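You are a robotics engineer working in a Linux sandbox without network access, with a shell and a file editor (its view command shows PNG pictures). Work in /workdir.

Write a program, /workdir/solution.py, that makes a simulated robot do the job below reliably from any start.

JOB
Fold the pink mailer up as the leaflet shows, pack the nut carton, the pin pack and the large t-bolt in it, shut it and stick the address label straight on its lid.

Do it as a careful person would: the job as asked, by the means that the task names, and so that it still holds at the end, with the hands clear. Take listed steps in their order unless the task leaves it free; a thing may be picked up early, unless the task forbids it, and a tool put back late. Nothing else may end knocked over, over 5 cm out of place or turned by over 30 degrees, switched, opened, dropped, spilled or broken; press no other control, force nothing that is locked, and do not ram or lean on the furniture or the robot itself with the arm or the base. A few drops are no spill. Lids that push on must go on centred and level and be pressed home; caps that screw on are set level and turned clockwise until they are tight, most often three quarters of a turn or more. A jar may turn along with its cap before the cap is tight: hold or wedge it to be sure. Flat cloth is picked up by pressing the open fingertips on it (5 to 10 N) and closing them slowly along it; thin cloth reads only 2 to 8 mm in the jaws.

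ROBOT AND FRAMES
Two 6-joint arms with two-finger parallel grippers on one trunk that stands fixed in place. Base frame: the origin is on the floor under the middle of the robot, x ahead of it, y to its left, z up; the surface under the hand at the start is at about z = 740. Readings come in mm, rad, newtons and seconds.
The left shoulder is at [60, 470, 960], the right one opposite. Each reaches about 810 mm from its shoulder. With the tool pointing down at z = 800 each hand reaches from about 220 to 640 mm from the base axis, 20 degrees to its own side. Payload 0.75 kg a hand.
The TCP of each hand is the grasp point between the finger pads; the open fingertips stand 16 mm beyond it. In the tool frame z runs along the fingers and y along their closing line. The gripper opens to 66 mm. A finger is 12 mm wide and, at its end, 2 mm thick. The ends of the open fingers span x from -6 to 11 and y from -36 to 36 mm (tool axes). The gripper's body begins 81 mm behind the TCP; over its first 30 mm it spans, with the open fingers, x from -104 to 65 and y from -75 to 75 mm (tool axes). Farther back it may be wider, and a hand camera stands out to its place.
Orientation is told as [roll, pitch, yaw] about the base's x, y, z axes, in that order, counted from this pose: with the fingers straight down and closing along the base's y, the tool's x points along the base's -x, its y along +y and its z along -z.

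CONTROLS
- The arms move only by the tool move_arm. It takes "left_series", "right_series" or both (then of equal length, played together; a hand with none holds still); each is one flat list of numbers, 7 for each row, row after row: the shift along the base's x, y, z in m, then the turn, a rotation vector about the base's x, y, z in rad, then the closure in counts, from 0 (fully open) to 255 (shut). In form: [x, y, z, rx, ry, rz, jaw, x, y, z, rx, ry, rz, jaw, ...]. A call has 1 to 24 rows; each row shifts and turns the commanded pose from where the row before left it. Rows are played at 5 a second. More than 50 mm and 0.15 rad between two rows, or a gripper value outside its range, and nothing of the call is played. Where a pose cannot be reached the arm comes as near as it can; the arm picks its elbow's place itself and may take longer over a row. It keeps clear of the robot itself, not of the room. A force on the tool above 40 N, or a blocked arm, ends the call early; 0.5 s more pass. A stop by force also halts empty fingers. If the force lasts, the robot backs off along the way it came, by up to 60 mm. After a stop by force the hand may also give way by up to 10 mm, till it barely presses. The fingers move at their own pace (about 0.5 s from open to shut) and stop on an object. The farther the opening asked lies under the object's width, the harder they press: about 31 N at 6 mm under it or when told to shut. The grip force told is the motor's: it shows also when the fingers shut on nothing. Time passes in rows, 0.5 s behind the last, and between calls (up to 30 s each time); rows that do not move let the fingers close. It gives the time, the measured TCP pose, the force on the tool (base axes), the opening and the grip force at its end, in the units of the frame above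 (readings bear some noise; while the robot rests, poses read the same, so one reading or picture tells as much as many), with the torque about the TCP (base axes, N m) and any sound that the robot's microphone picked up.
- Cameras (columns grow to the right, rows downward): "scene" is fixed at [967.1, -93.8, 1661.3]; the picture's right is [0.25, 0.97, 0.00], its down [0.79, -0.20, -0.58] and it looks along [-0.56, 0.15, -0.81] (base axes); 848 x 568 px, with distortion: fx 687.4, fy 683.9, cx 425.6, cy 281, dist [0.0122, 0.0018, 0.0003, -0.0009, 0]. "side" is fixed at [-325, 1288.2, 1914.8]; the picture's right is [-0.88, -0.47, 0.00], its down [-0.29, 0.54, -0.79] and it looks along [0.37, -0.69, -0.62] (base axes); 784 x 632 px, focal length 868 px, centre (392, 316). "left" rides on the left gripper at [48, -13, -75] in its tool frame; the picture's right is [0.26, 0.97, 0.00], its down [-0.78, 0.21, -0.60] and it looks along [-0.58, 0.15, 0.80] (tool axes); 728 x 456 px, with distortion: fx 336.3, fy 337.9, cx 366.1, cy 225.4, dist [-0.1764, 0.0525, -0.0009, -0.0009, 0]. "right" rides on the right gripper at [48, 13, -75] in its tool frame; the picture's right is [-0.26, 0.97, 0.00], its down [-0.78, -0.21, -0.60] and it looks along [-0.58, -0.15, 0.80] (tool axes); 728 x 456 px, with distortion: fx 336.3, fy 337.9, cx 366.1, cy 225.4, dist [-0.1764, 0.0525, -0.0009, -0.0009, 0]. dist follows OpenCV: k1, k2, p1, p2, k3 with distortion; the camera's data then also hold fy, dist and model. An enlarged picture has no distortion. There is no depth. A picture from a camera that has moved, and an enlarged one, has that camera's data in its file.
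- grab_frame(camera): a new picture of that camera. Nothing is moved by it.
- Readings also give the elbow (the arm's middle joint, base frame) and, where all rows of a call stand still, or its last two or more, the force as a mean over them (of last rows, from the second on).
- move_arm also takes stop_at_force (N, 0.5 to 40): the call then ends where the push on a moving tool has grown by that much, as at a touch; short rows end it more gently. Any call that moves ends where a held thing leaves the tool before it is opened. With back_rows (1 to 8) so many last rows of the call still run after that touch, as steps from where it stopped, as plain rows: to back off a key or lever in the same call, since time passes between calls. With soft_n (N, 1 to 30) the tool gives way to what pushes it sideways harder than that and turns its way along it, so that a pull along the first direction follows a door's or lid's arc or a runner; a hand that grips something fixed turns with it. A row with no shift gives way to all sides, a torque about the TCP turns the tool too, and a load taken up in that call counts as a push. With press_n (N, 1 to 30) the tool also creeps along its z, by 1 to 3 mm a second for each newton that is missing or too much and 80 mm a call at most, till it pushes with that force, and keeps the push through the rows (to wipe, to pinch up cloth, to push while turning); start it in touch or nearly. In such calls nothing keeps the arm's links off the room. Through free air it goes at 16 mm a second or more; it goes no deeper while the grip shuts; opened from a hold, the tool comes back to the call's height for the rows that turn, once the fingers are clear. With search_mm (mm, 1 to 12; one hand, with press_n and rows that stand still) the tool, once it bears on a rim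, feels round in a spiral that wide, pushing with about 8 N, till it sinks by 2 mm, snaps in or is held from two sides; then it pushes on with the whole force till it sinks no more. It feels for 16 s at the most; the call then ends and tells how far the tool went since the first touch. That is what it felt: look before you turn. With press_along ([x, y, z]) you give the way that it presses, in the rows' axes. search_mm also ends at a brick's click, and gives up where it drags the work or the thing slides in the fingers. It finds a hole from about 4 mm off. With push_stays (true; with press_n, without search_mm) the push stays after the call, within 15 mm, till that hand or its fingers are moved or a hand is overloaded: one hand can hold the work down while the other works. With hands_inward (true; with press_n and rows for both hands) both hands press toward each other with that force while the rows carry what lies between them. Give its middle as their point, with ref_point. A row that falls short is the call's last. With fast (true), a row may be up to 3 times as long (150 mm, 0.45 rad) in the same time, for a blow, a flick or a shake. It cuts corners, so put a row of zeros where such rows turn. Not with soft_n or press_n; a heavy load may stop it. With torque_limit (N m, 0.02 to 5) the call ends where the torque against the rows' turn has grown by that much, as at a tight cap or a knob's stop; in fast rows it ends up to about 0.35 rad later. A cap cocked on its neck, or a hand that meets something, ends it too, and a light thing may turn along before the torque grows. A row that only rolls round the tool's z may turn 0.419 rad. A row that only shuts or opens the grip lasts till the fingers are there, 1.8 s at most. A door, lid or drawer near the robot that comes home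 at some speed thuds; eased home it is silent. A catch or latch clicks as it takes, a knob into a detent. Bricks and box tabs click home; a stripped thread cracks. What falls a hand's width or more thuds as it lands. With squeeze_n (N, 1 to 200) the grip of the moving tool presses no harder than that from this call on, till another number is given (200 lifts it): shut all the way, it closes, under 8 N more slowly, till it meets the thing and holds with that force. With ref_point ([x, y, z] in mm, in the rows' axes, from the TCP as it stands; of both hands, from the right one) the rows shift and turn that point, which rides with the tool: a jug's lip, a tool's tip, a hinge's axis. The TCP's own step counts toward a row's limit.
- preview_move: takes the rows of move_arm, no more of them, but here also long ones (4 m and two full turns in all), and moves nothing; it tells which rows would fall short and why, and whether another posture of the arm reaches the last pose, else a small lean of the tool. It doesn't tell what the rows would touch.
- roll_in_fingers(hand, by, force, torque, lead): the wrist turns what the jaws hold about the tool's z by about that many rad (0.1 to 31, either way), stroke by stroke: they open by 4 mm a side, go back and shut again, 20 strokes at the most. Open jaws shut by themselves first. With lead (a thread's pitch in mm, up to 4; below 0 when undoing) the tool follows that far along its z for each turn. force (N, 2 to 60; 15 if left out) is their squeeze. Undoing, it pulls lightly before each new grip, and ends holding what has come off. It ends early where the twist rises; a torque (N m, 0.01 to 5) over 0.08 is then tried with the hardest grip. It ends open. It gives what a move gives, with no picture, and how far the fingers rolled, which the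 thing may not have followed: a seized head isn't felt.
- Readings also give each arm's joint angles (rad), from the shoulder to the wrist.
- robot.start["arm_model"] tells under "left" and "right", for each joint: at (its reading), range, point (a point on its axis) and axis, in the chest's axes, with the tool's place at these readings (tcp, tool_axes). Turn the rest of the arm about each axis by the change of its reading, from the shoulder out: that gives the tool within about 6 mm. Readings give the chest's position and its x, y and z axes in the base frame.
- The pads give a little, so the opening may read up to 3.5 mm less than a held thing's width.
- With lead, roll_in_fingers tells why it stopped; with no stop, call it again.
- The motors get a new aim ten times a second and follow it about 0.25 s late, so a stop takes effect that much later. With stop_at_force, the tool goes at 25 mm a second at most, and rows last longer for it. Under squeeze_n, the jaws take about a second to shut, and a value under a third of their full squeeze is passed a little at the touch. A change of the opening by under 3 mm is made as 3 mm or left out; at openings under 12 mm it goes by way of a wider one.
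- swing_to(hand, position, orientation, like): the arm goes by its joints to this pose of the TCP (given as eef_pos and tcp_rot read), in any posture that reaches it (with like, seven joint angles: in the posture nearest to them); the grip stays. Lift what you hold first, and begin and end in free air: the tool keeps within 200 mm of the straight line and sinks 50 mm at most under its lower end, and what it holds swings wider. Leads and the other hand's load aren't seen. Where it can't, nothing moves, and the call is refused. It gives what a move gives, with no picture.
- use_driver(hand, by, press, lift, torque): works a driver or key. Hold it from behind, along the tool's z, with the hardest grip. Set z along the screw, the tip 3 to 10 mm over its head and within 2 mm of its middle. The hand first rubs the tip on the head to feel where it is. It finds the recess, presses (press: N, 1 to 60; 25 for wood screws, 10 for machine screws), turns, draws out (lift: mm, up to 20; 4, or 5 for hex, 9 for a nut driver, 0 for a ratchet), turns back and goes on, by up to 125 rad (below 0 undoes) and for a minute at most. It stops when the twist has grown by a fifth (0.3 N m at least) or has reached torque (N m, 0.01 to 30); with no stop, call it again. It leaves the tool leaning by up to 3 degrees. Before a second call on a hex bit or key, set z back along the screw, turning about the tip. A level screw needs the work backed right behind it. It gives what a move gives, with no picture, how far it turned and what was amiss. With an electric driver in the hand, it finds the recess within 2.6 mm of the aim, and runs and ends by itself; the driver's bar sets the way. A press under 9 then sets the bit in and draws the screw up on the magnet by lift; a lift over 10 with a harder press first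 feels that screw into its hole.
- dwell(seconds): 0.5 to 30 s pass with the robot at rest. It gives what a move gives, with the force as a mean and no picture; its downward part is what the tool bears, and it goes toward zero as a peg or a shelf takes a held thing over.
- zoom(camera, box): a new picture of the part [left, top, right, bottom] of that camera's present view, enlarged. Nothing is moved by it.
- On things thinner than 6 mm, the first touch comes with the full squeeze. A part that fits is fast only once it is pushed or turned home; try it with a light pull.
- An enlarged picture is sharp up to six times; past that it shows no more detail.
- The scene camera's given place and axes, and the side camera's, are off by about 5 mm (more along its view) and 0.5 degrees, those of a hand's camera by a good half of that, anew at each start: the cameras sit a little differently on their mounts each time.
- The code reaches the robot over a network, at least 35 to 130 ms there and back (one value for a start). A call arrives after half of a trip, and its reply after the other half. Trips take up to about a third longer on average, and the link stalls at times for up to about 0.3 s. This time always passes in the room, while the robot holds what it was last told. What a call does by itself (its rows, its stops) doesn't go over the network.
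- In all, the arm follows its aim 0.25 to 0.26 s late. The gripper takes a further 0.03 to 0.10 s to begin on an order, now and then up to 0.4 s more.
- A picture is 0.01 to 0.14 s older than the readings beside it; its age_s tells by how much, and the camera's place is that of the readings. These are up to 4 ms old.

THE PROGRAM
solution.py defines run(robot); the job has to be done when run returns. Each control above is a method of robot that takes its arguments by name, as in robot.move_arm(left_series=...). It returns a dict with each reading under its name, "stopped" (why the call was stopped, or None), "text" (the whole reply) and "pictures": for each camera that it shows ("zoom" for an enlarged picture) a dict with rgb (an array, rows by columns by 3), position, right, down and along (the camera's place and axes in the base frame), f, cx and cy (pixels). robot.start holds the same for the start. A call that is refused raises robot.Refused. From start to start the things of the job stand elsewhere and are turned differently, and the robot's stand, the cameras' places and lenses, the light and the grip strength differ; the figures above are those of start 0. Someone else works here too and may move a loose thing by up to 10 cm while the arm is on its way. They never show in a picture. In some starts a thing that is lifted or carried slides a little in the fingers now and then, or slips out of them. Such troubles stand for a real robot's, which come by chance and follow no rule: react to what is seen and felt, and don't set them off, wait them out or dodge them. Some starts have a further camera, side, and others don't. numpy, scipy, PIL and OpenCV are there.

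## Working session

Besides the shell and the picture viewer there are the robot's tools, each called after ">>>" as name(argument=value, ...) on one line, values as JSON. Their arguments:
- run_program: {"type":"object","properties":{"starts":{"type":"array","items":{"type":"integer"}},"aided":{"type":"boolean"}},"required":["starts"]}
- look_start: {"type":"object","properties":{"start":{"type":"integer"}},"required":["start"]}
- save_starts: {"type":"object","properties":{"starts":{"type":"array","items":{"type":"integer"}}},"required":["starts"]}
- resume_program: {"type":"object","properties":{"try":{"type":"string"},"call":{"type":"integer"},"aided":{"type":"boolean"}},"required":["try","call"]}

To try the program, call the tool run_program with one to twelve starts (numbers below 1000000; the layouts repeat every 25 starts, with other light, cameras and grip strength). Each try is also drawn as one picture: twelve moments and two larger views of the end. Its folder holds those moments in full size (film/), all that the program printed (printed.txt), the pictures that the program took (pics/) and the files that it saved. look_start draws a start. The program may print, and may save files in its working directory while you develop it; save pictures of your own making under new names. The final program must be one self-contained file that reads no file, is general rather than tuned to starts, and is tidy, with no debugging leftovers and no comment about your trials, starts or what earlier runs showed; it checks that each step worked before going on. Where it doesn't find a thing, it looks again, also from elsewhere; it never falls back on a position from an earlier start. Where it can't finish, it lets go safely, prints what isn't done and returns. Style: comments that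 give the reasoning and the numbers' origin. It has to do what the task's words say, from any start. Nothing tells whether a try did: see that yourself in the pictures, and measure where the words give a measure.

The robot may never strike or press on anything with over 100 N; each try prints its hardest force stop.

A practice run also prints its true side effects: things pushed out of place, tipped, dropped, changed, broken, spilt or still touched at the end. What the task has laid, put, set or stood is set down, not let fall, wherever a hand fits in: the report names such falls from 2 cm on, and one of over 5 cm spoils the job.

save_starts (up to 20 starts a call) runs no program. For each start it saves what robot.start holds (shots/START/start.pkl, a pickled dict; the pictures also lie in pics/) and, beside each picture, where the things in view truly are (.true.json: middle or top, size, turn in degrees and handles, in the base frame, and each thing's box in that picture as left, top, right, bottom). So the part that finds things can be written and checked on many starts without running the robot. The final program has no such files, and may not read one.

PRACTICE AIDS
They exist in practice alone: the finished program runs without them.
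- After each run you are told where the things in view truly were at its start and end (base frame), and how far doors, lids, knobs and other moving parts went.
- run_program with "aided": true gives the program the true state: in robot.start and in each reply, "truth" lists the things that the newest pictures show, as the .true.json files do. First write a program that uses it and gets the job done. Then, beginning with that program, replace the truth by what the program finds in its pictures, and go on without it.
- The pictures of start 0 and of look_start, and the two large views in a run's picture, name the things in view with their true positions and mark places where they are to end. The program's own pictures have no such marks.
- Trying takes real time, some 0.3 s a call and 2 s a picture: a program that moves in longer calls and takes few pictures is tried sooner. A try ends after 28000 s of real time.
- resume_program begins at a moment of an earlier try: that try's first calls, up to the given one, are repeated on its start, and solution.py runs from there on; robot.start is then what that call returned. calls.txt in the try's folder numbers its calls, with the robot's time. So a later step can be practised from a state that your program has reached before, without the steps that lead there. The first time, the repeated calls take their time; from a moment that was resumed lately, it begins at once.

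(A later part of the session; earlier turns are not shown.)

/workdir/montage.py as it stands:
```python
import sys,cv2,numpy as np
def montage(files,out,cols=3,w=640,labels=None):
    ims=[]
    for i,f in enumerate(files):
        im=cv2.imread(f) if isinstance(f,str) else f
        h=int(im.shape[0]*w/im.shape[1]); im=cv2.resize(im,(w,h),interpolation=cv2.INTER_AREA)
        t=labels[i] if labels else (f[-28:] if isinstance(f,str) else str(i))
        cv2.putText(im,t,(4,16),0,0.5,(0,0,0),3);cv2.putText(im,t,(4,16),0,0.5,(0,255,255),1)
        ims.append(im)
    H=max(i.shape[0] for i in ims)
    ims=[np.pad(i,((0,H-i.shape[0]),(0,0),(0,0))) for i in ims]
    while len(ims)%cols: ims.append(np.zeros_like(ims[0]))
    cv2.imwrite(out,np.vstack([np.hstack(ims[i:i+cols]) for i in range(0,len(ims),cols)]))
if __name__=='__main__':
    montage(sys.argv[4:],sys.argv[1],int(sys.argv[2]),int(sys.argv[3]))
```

View /workdir/v/a.png

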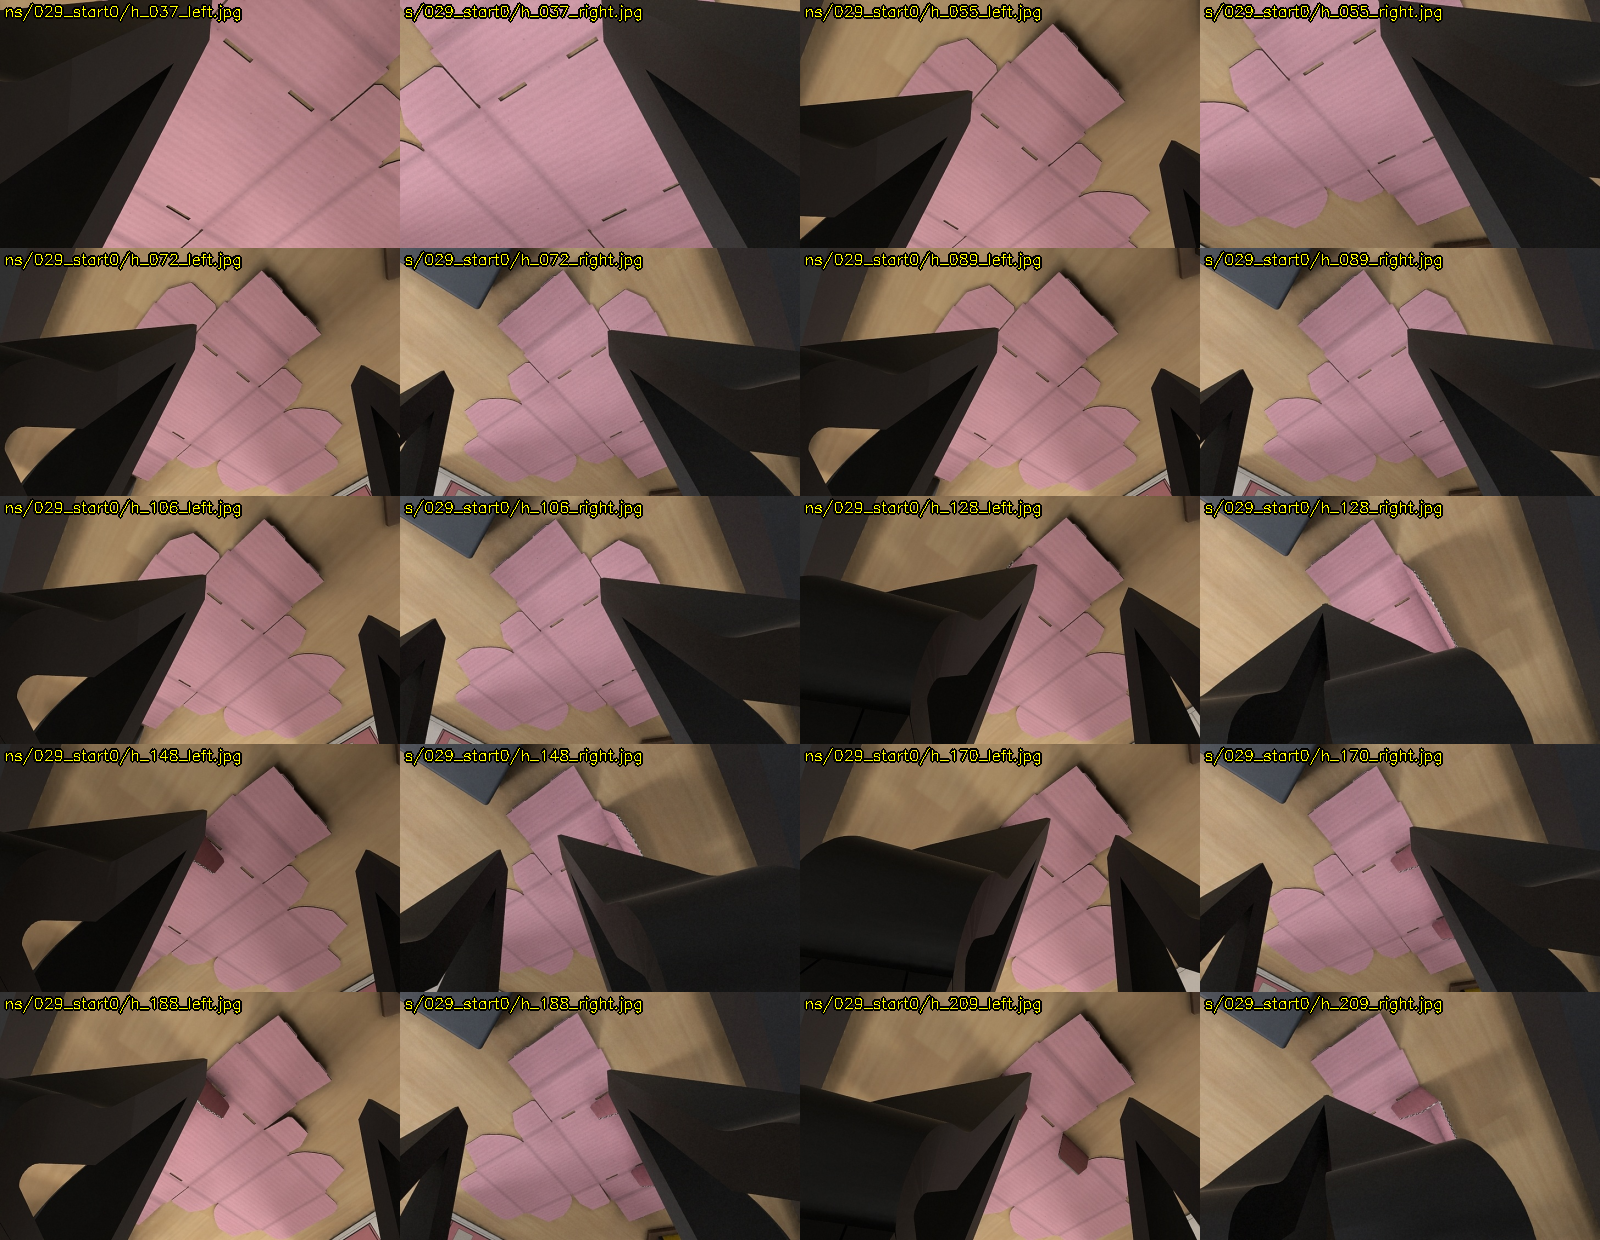

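```bash
cd /workdir; python3 montage.py v/a.png 4 400 $(ls runs/030_start0/h_*.jpg runs/032_start0/h_*.jpg runs/037_start0/h_*.jpg runs/044_start0/h_*{600,646}*.jpg runs/045_start0/h_662*.jpg runs/047_start0/h_*.jpg| head -20); python3 - <<'E'
import pickle,numpy as np
np.set_printoptions(precision=2,suppress=True,linewidth=170)
for s in range(25):
    S=pickle.load(open(f'/workdir/shots/{s}/start.pkl','rb')); P=S['pictures']
    print(s,'scene',np.round(P['scene']['position']),np.array(P['scene']['along']),round(P['scene']['f']),P['scene']['rgb'].shape[:2],'| side',np.round(P['side']['position']) if 'side' in P else None,'| hand',P['left']['rgb'].shape[:2],round(P['left']['f']))
E
```

```text
0 scene [ 967.  -94. 1661.] [-0.56  0.15 -0.81] 687 (568, 848) | side [-325. 1288. 1915.] | hand (456, 728) 336
1 scene [ 310.  598. 1472.] [ 0.18 -0.72 -0.67] 543 (568, 848) | side [ 860. -742. 1472.] | hand (456, 728) 336
2 scene [ 236. -803. 1547.] [ 0.13  0.71 -0.69] 608 (568, 848) | side [  126. -1369.  2026.] | hand (456, 728) 336
3 scene [ 379. -848. 1538.] [-0.08  0.73 -0.67] 578 (568, 848) | side [-141.  414. 1638.] | hand (456, 728) 336
4 scene [ 263.  892. 1404.] [ 0.1  -0.76 -0.64] 671 (568, 848) | side [1084. -143. 1528.] | hand (456, 728) 336
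5 scene [  -54. -1194.  1604.] [ 0.28  0.76 -0.58] 764 (568, 848) | side [ 895.  445. 1434.] | hand (456, 728) 336
6 scene [ 918. -453. 1506.] [-0.66  0.33 -0.68] 668 (568, 848) | side [-432.  929. 1989.] | hand (456, 728) 336
7 scene [ 154.  746. 1438.] [ 0.26 -0.71 -0.65] 599 (568, 848) | side [-243.  769. 2282.] | hand (456, 728) 336
8 scene [ 853. -481. 1576.] [-0.5   0.37 -0.78] 658 (568, 848) | side [ 197. -647. 1576.] | hand (456, 728) 336
9 scene [-268. -480. 1885.] [ 0.48  0.39 -0.78] 764 (568, 848) | side [ 936.  -54. 1616.] | hand (456, 728) 336
10 scene [ 202.  471. 1671.] [ 0.16 -0.44 -0.88] 603 (568, 848) | side [ -87. -430. 1606.] | hand (456, 728) 336
11 scene [ 271. -813. 1447.] [ 0.13  0.78 -0.61] 656 (568, 848) | side [  160. -1425.  1865.] | hand (456, 728) 336
12 scene [ 156. -768. 1419.] [ 0.1   0.78 -0.61] 633 (568, 848) | side [ 118.  847. 1419.] | hand (456, 728) 336
13 scene [ 294. -924. 1355.] [ 0.03  0.83 -0.55] 757 (568, 848) | side [  270. -1585.  1708.] | hand (456, 728) 336
14 scene [ 429. -742. 1589.] [ 0.05  0.63 -0.77] 586 (568, 848) | side [  370. -1527.  1808.] | hand (456, 728) 336
15 scene [  87.  566. 1646.] [ 0.24 -0.5  -0.83] 603 (568, 848) | side [ 235. -687. 1531.] | hand (456, 728) 336
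16 scene [ 259.  885. 1400.] [ 0.03 -0.77 -0.63] 695 (568, 848) | side [-369. 1376. 1762.] | hand (456, 728) 336
17 scene [  84. -777. 1333.] [ 0.4   0.74 -0.54] 764 (568, 848) | side [ 406.  663. 1386.] | hand (456, 728) 336
18 scene [-109.  198. 1601.] [ 0.46 -0.34 -0.82] 573 (568, 848) | side [-422.  459. 2235.] | hand (456, 728) 336
19 scene [ 328.  829. 1390.] [ 0.01 -0.78 -0.63] 705 (568, 848) | side [1145.  338. 1436.] | hand (456, 728) 336
20 scene [ 190.  798. 1366.] [ 0.15 -0.76 -0.64] 726 (568, 848) | side [ -492. -1181.  1734.] | hand (456, 728) 336
21 scene [ 492. -778. 1472.] [-0.07  0.75 -0.65] 613 (568, 848) | side [   15. -1304.  1925.] | hand (456, 728) 336
22 scene [ 203. -774. 1475.] [ 0.18  0.71 -0.68] 696 (568, 848) | side [ -401. -1147.  1930.] | hand (456, 728) 336
23 scene [ 914. -528. 1506.] [-0.55  0.57 -0.61] 737 (568, 848) | side [ 131.  833. 1506.] | hand (456, 728) 336
24 scene [ 119. -835. 1363.] [ 0.29  0.74 -0.6 ] 764 (568, 848) | side [-180.  350. 1364.] | hand (456, 728) 336
```

View /workdir/v/a.png

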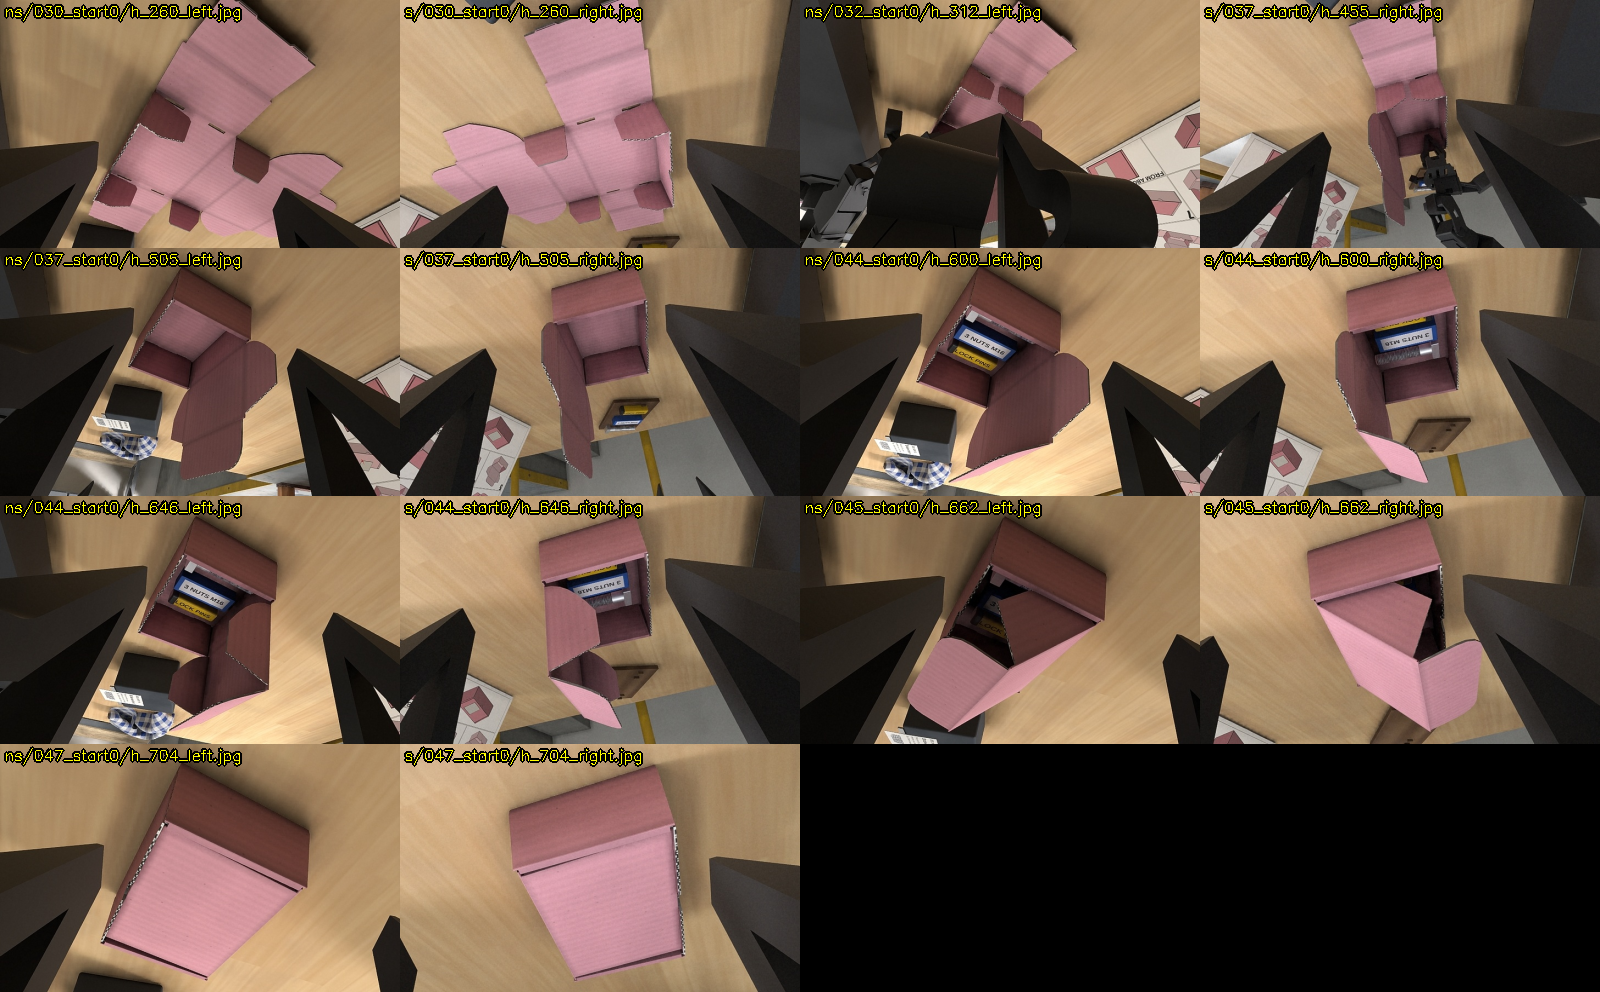

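```bash
cd /workdir; wc -l src/*.py; cat build.sh; cat lib.py
```

```text
  166 src/a_geom.py
  173 src/b_rig.py
  114 src/c_flat.py
   90 src/d_mailer.py
  205 src/e_plan.py
  383 src/f_fold.py
  228 src/g_pack.py
   92 src/h_label.py
  171 src/z_dev.py
 1622 total
#!/bin/bash
# build.sh exp.py [checkpoint.pkl | TRY CALL]
cd /workdir; cat src/[a-y]_*.py src/z_dev.py > solution.py
if [ -n "$3" ]; then python3 -c "
import base64,sys,pickle,glob
S=pickle.load(open(glob.glob('runs/$2*/states.pkl')[0],'rb'))
if $3 not in S: print('have',sorted(S),file=sys.stderr)
print('import base64\nSTATE=pickle.loads(base64.b64decode(%r))'%base64.b64encode(S[$3]))" >> solution.py
elif [ -n "$2" ]; then python3 -c "
import base64,sys,pickle
b=open('$2','rb').read();print('import base64\nSTATE=pickle.loads(base64.b64decode(%r))'%base64.b64encode(b));print('call',pickle.loads(b)['n'],file=sys.stderr)" >> solution.py; else echo "STATE=None" >> solution.py; fi
cat $1 >> solution.py; echo "run=dev(run)" >> solution.py; python3 -m py_compile solution.py
"""exec the sources for offline use"""
import glob,os,pickle,json
import numpy as np
for f in sorted(glob.glob('/workdir/src/[a-y]_*.py')): exec(compile(open(f).read(),f,'exec'))
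np.set_printoptions(precision=1,suppress=True,linewidth=170)
def arms_of(tr,call):
    st=pickle.loads(pickle.load(open(glob.glob(f'/workdir/runs/{tr}*/states.pkl')[0],'rb'))[call]); out={}
    for h,d in st['arms'].items():
        a=Arm.__new__(Arm); a.__dict__.update(d); w=Way(); w.__dict__.update(d['goal']); a.goal=w; out[h]=a
    return out,st
```

```bash
cd /workdir; cat src/a_geom.py src/b_rig.py
```

```text
import cv2
import numpy as np
from scipy.optimize import least_squares
from scipy.spatial.distance import cdist
from scipy.spatial.transform import Rotation

# ---------------------------------------------------------------------------------------------
# Geometry. Lengths are in mm and angles in rad. A pose is a pair (point, 3 x 3 matrix of axes).
# ---------------------------------------------------------------------------------------------
TABLE = 740.0
UP = np.array([0.0, 0.0, 1.0])
DOWN_TOOL = np.diag([-1.0, 1.0, -1.0])
SIDE = {'left': 1, 'right': -1}
rad = np.radians


def vec(*x):
    return np.array(x, float)


def unit(v):
    return np.asarray(v, float) / np.linalg.norm(v)


def turn(w):
    return cv2.Rodrigues(np.asarray(w, float))[0]


def turn_of(axes):
    return Rotation.from_matrix(axes).as_rotvec()


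def about_x(a):
    c, s = np.cos(a), np.sin(a)
    return np.array([[1, 0, 0], [0, c, -s], [0, s, c]])


def about_y(a):
    c, s = np.cos(a), np.sin(a)
    return np.array([[c, 0, s], [0, 1, 0], [-s, 0, c]])


def about_z(a):
    c, s = np.cos(a), np.sin(a)
    return np.array([[c, -s, 0], [s, c, 0], [0, 0, 1]])


def tool_axes(along, closing):
    """Axes of a tool whose fingers point `along` and close as nearly along `closing` as they can."""
    z = unit(along)
    y = unit(np.asarray(closing, float) - z * np.dot(closing, z))
    return np.column_stack([np.cross(y, z), y, z])


def wrap(a):
    return (a + np.pi) % (2 * np.pi) - np.pi


# Link lengths and joint ranges are those of robot.start["arm_model"], without its idle third joint.
UPPER_ARM, ELBOW_SET, FOREARM, HAND = 300.0, 60.0, 300.0, 199.7
TIP = vec(5.5, 0, 16.3)
# The robot does not lead its wrist through the straight position, so the wrist stays bent one way.
JOINT_MIN = vec(-3.054, -1.815, 0.33, -3.054, 0.14, -3.054)
JOINT_MAX = vec(3.054, 1.222, 3.107, 3.054, 2.199, 3.054)


def shoulder(hand):
    return vec(60, 470 * SIDE[hand], 960)


def chain(hand, q):
    """Elbow, wrist, TCP, tool axes and Jacobian at the joint angles q."""
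    g = -SIDE[hand]
    a0 = about_z(g * q[0])
    a1 = a0 @ about_y(q[1])
    a2 = a1 @ about_y(q[2])
    a3 = a2 @ about_z(g * q[3])
    a4 = a3 @ about_y(q[4])
    a5 = a4 @ about_z(g * q[5])
    root = shoulder(hand)
    elbow = root + a1 @ vec(ELBOW_SET, 0, UPPER_ARM)
    wrist = elbow + a2[:, 2] * FOREARM
    tcp = wrist + a5[:, 2] * HAND
    spin = np.array([g * UP, a1[:, 1], a2[:, 1], g * a3[:, 2], a4[:, 1], g * a5[:, 2]])
    lever = tcp - np.array([root, root, elbow, wrist, wrist, wrist])
    return elbow, wrist, tcp, a5, np.vstack([np.cross(spin, lever).T, spin.T])


def forward(hand, q):
    return chain(hand, q)[2:4]


def inverse(hand, tcp, axes, near=None):
    """Joint angles with the elbow up, or None out of reach. The rolls go on from the angles `near`."""
    g = -SIDE[hand]
    d = tcp - axes[:, 2] * HAND - shoulder(hand)
    upper, set_angle = np.hypot(ELBOW_SET, UPPER_ARM), np.arctan2(ELBOW_SET, UPPER_ARM)
    c = (d @ d - upper ** 2 - FOREARM ** 2) / (2 * upper * FOREARM)
    if abs(c) > 1:
        return None
    bend, bearing = np.arccos(c), np.arctan2(d[1], d[0])
    q1 = (np.arctan2(np.hypot(d[0], d[1]), d[2]) - set_angle
          - np.arctan2(FOREARM * np.sin(bend), upper + FOREARM * np.cos(bend)))
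    q2 = bend + set_angle
    m = (about_z(bearing) @ about_y(q1 + q2)).T @ axes
    q = vec(g * bearing, q1, q2, g * np.arctan2(m[1, 2], m[0, 2]),
            np.arccos(np.clip(m[2, 2], -1, 1)), g * np.arctan2(m[2, 1], -m[2, 0]))
    if near is not None:
        q[3:] = near[3:] + wrap(q[3:] - near[3:])
    return q


class Camera:
    """A picture with the place, axes (as columns: right, down, along) and lens of its camera."""

    def __init__(self, picture, place=None, axes=None):
        self.picture = picture
        self.rgb = picture['rgb']
        self.place = np.array(picture['position'], float) if place is None else place
        self.axes = np.column_stack([picture[k] for k in ('right', 'down', 'along')]) if axes is None else axes
        self.focal = vec(picture['f'], picture.get('fy', picture['f']))
        self.centre = vec(picture['cx'], picture['cy'])
        self.dist = np.array(picture.get('dist', np.zeros(5)), float)

    def at(self, place, axes):
        return Camera(self.picture, place, axes)

    def nudged(self, x):
        return self.at(self.place + x[:3], turn(x[3:6]) @ self.axes)

    def project(self, points):
        p = (np.asarray(points, float) - self.place) @ self.axes
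        depth = np.maximum(p[..., 2], 1e-3)
        x, y = p[..., 0] / depth, p[..., 1] / depth
        k1, k2, p1, p2, k3 = self.dist
        r2 = x * x + y * y
        k = 1 + r2 * (k1 + r2 * (k2 + r2 * k3))
        bent = np.stack([x * k + 2 * p1 * x * y + p2 * (r2 + 2 * x * x),
                         y * k + p1 * (r2 + 2 * y * y) + 2 * p2 * x * y], -1)
        return bent * self.focal + self.centre

    def shows(self, points, margin=4):
        p = (np.asarray(points, float) - self.place) @ self.axes
        px = self.project(points)
        size = vec(self.rgb.shape[1], self.rgb.shape[0])
        # Beyond 60 degrees off the axis the lens formula no longer holds.
        return ((p[..., 2] > 20) & (np.hypot(p[..., 0], p[..., 1]) < 1.75 * p[..., 2])
                & (px >= margin).all(-1) & (px < size - 1 - margin).all(-1))

    def rays(self, pixels):
        k = np.array([[self.focal[0], 0, self.centre[0]], [0, self.focal[1], self.centre[1]], [0, 0, 1]])
        stop = (cv2.TERM_CRITERIA_COUNT, 20, 0)
        xy = cv2.undistortPointsIter(np.asarray(pixels, float).reshape(-1, 1, 2), k, self.dist, None, None, stop)
        return np.column_stack([xy[:, 0], np.ones(len(xy))]) @ self.axes.T

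    def on_level(self, pixels, z):
        rays = self.rays(pixels)
        return self.place + rays * ((z - self.place[2]) / rays[:, 2])[:, None]


def sample(image, pixels):
    """Values of a float image at an (n, m, 2) array of pixel places; NaN outside."""
    p = np.clip(pixels, -9, 9999).astype(np.float32)
    return cv2.remap(image, p[..., 0], p[..., 1], cv2.INTER_LINEAR,
                     borderMode=cv2.BORDER_CONSTANT, borderValue=(np.nan,) * 4)


# ---------------------------------------------------------------------------------------------
# The arms. All poses from here on are true poses of the point between the fingertips.
# ---------------------------------------------------------------------------------------------
class Trouble(Exception):
    """A step cannot be done or did not work."""


PLAY = vec(4, 13, 11, 2, 4, 4) / 1000
STIFFNESS = vec(82, 235, 275, 50, 125, 12) * 1000
OPEN, SHUT = 0, 255


def jaw_for(opening):
    return float(np.clip(255 * (1 - opening / 66), 0, 255))


class Way:
    """A waypoint: fingertip place, tool axes, jaw order, and the force and the torque about that
    place (N mm) that the hand is to exert."""

    def __init__(self, tip=None, axes=None, jaw=None, push=(0, 0, 0), twist=(0, 0, 0)):
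        self.tip, self.axes, self.jaw = tip, axes, jaw
        self.push, self.twist = vec(*push), vec(*twist)


class Arm:
    def __init__(self, hand, reply):
        self.hand = hand
        self.offsets, self.shift, self.mount = np.zeros(6), np.zeros(3), np.zeros(6)
        self.play, self.eye, self.load = PLAY.copy(), None, np.zeros((0, 3))
        self.read(reply)
        self.aim = self.q.copy()
        self.drag = np.zeros(6)
        self.goal = Way(*self.pose(), OPEN)
        self.lookout = vec(330, 235 * SIDE[hand], 950), about_z(-1.4 * SIDE[hand]) @ about_y(-0.42) @ DOWN_TOOL

    def read(self, reply):
        hand = self.hand
        self.tcp = np.array(reply[hand + '_eef_pos'], float)
        self.tcp_axes = Rotation.from_euler('xyz', reply[hand + '_tcp_rot']).as_matrix() @ DOWN_TOOL
        self.q = np.delete(np.array(reply[hand + '_joint angles'], float), 2)
        self.opening = reply[hand + '_opening']
        self.force = np.array(reply.get(hand + '_mean force', reply[hand + '_contact_force']), float)
        self.torque = np.array(reply[hand + '_torque'], float)

    def pose(self, q=None):
        tcp, axes = forward(self.hand, (self.q if q is None else q) + self.offsets)
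        return tcp + self.shift + axes @ TIP, axes

    def joints_for(self, tip, axes, near=None):
        q = inverse(self.hand, tip - self.shift - axes @ TIP, axes, near)
        return None if q is None else q - self.offsets

    def true_camera(self, camera, state=None):
        q, tcp, tcp_axes = state or (self.q, self.tcp, self.tcp_axes)
        tip, axes = self.pose(q)
        seat = tcp_axes.T @ (camera.place - tcp) - TIP + self.mount[:3]
        return camera.at(tip + axes @ seat, axes @ turn(self.mount[3:]) @ tcp_axes.T @ camera.axes)

    def rows(self, ways):
        """Rows of move_arm that lead through the waypoints, one each."""
        rows, at = [], self.q.copy()
        for way in ways:
            q = self.joints_for(way.tip, way.axes, at)
            if q is None or (q < JOINT_MIN).any() or (q > JOINT_MAX).any():
                raise Trouble(f'the {self.hand} hand does not reach {np.round(way.tip)}')
            self.drag = np.clip(self.drag + (q - at) / 0.002, -1, 1)
            at = q
            wrench = np.r_[way.push, way.twist + np.cross(way.axes @ TIP, way.push)]
            load = chain(self.hand, q)[4].T @ wrench / STIFFNESS
            aim = q + self.drag * self.play + load
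            (p0, a0), (p1, a1) = forward(self.hand, self.aim), forward(self.hand, aim)
            rows.append(np.r_[(p1 - p0) / 1000, turn_of(a1 @ a0.T), way.jaw])
            self.aim = aim
        return np.array(rows)

    def learn_aim(self):
        seen = self.q + self.drag * self.play
        self.aim += 0.6 * (np.abs(self.drag) > 0.99) * (seen - self.aim)


def between(a, b, t):
    return Way(a.tip + (b.tip - a.tip) * t, turn(turn_of(b.axes @ a.axes.T) * t) @ a.axes, b.jaw,
               a.push + (b.push - a.push) * t, a.twist + (b.twist - a.twist) * t)


class Rig:
    def __init__(self, robot):
        self.robot = robot
        self.arms = {hand: Arm(hand, robot.start) for hand in SIDE}
        self.room, self.clicks = PLATE, 0

    def __getitem__(self, hand):
        return self.arms[hand]

    def take(self, reply):
        for arm in self.arms.values():
            arm.read(reply)
        self.reply = reply
        self.clicks += sum(line.count('click') for line in reply['text'].splitlines() if line.startswith('heard'))
        return reply

    def move(self, paths, step=25.0, free=True, rest=0, firm=True, **options):
        paths = {h: list(p) if isinstance(p, (list, tuple)) else [p] for h, p in paths.items()}
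        dense = {h: [] for h in paths}
        last = {h: self[h].goal for h in paths}
        for i in range(max(map(len, paths.values()))):
            ends, count = {}, 1
            for h, path in paths.items():
                a, b = last[h], path[min(i, len(path) - 1)]
                ends[h] = b = Way(a.tip if b.tip is None else np.asarray(b.tip, float),
                                  a.axes if b.axes is None else b.axes, a.jaw if b.jaw is None else b.jaw,
                                  b.push, b.twist)
                count = max(count, np.linalg.norm(b.tip - a.tip) / step,
                            np.linalg.norm(turn_of(b.axes @ a.axes.T)) / min(0.135, step / 120))
            count = int(np.ceil(count - 1e-6))
            for h in paths:
                dense[h] += [between(last[h], ends[h], (k + 1) / count) for k in range(count)]
            last = ends
        rows = {h: self[h].rows(dense[h] + dense[h][-1:] * rest) for h in paths}
        for h in paths:
            self[h].goal = last[h]
        # A row may hold 50 mm and 0.15 rad; the allowance for friction can push one over that.
        parts = np.ceil(np.max([np.maximum(np.linalg.norm(r[:, :3], axis=1) / 0.049, np.linalg.norm(r[:, 3:6], axis=1) / 0.149)
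                                for r in rows.values()], 0)).clip(1).astype(int)
        for r in rows.values():
            r[:, :6] /= parts[:, None]
        rows, count = {h: r.repeat(parts, 0) for h, r in rows.items()}, parts.sum()
        for i in range(0, count, 24):
            series = {h + '_series': np.concatenate(r[i:i + 24]).tolist() for h, r in rows.items()}
            reply = self.take(self.robot.move_arm(**series, **options))
            failure = reply['stopped'] or ('out of reach' in reply['text'] and 'a row fell short')
            if failure:
                for h in paths:
                    arm = self[h]
                    arm.aim, arm.drag, arm.goal = arm.q.copy(), np.zeros(6), Way(*arm.pose(), arm.goal.jaw)
                if firm:
                    raise Trouble(f"a move was stopped: {failure}")
                return False
        if free:
            for h in paths:
                self[h].learn_aim()
        return True

    def settle(self, hands, within=1.0, tries=3):
        for _ in range(tries):
            off = [h for h in hands if np.linalg.norm(self[h].pose()[0] - self[h].goal.tip) > within]
            if not off:
                return
            self.move({h: Way() for h in off}, rest=1)

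    def look(self, name):
        camera = Camera(self.robot.grab_frame(camera=name)['pictures'][name])
        if name not in SIDE:
            return camera
        arm = self[name]
        arm.eye = camera.at(arm.tcp_axes.T @ (camera.place - arm.tcp), arm.tcp_axes.T @ camera.axes)
        return arm.true_camera(camera)

    def look_at(self, hand, points):
        """A picture from a hand that is enlarged to hold just the points."""
        arm = self[hand]
        if arm.eye is None:
            self.look(hand)
        camera = arm.true_camera(arm.eye.at(arm.tcp + arm.tcp_axes @ arm.eye.place, arm.tcp_axes @ arm.eye.axes))
        size = vec(*camera.rgb.shape[1::-1])
        pixels = camera.project(points[camera.shows(points, -150)]).clip(0, size)
        low, high = (pixels.min(0), pixels.max(0)) if len(pixels) else (0 * size, size)
        extent = size * np.clip(((high - low + 16) / size).max(), 1 / 6, 1)
        corner = np.clip((low + high - extent) / 2, 0, size - extent)
        box = [int(x) for x in np.r_[corner, corner + extent]]
        return arm.true_camera(Camera(self.robot.zoom(camera=hand, box=box)['pictures']['zoom']))
```

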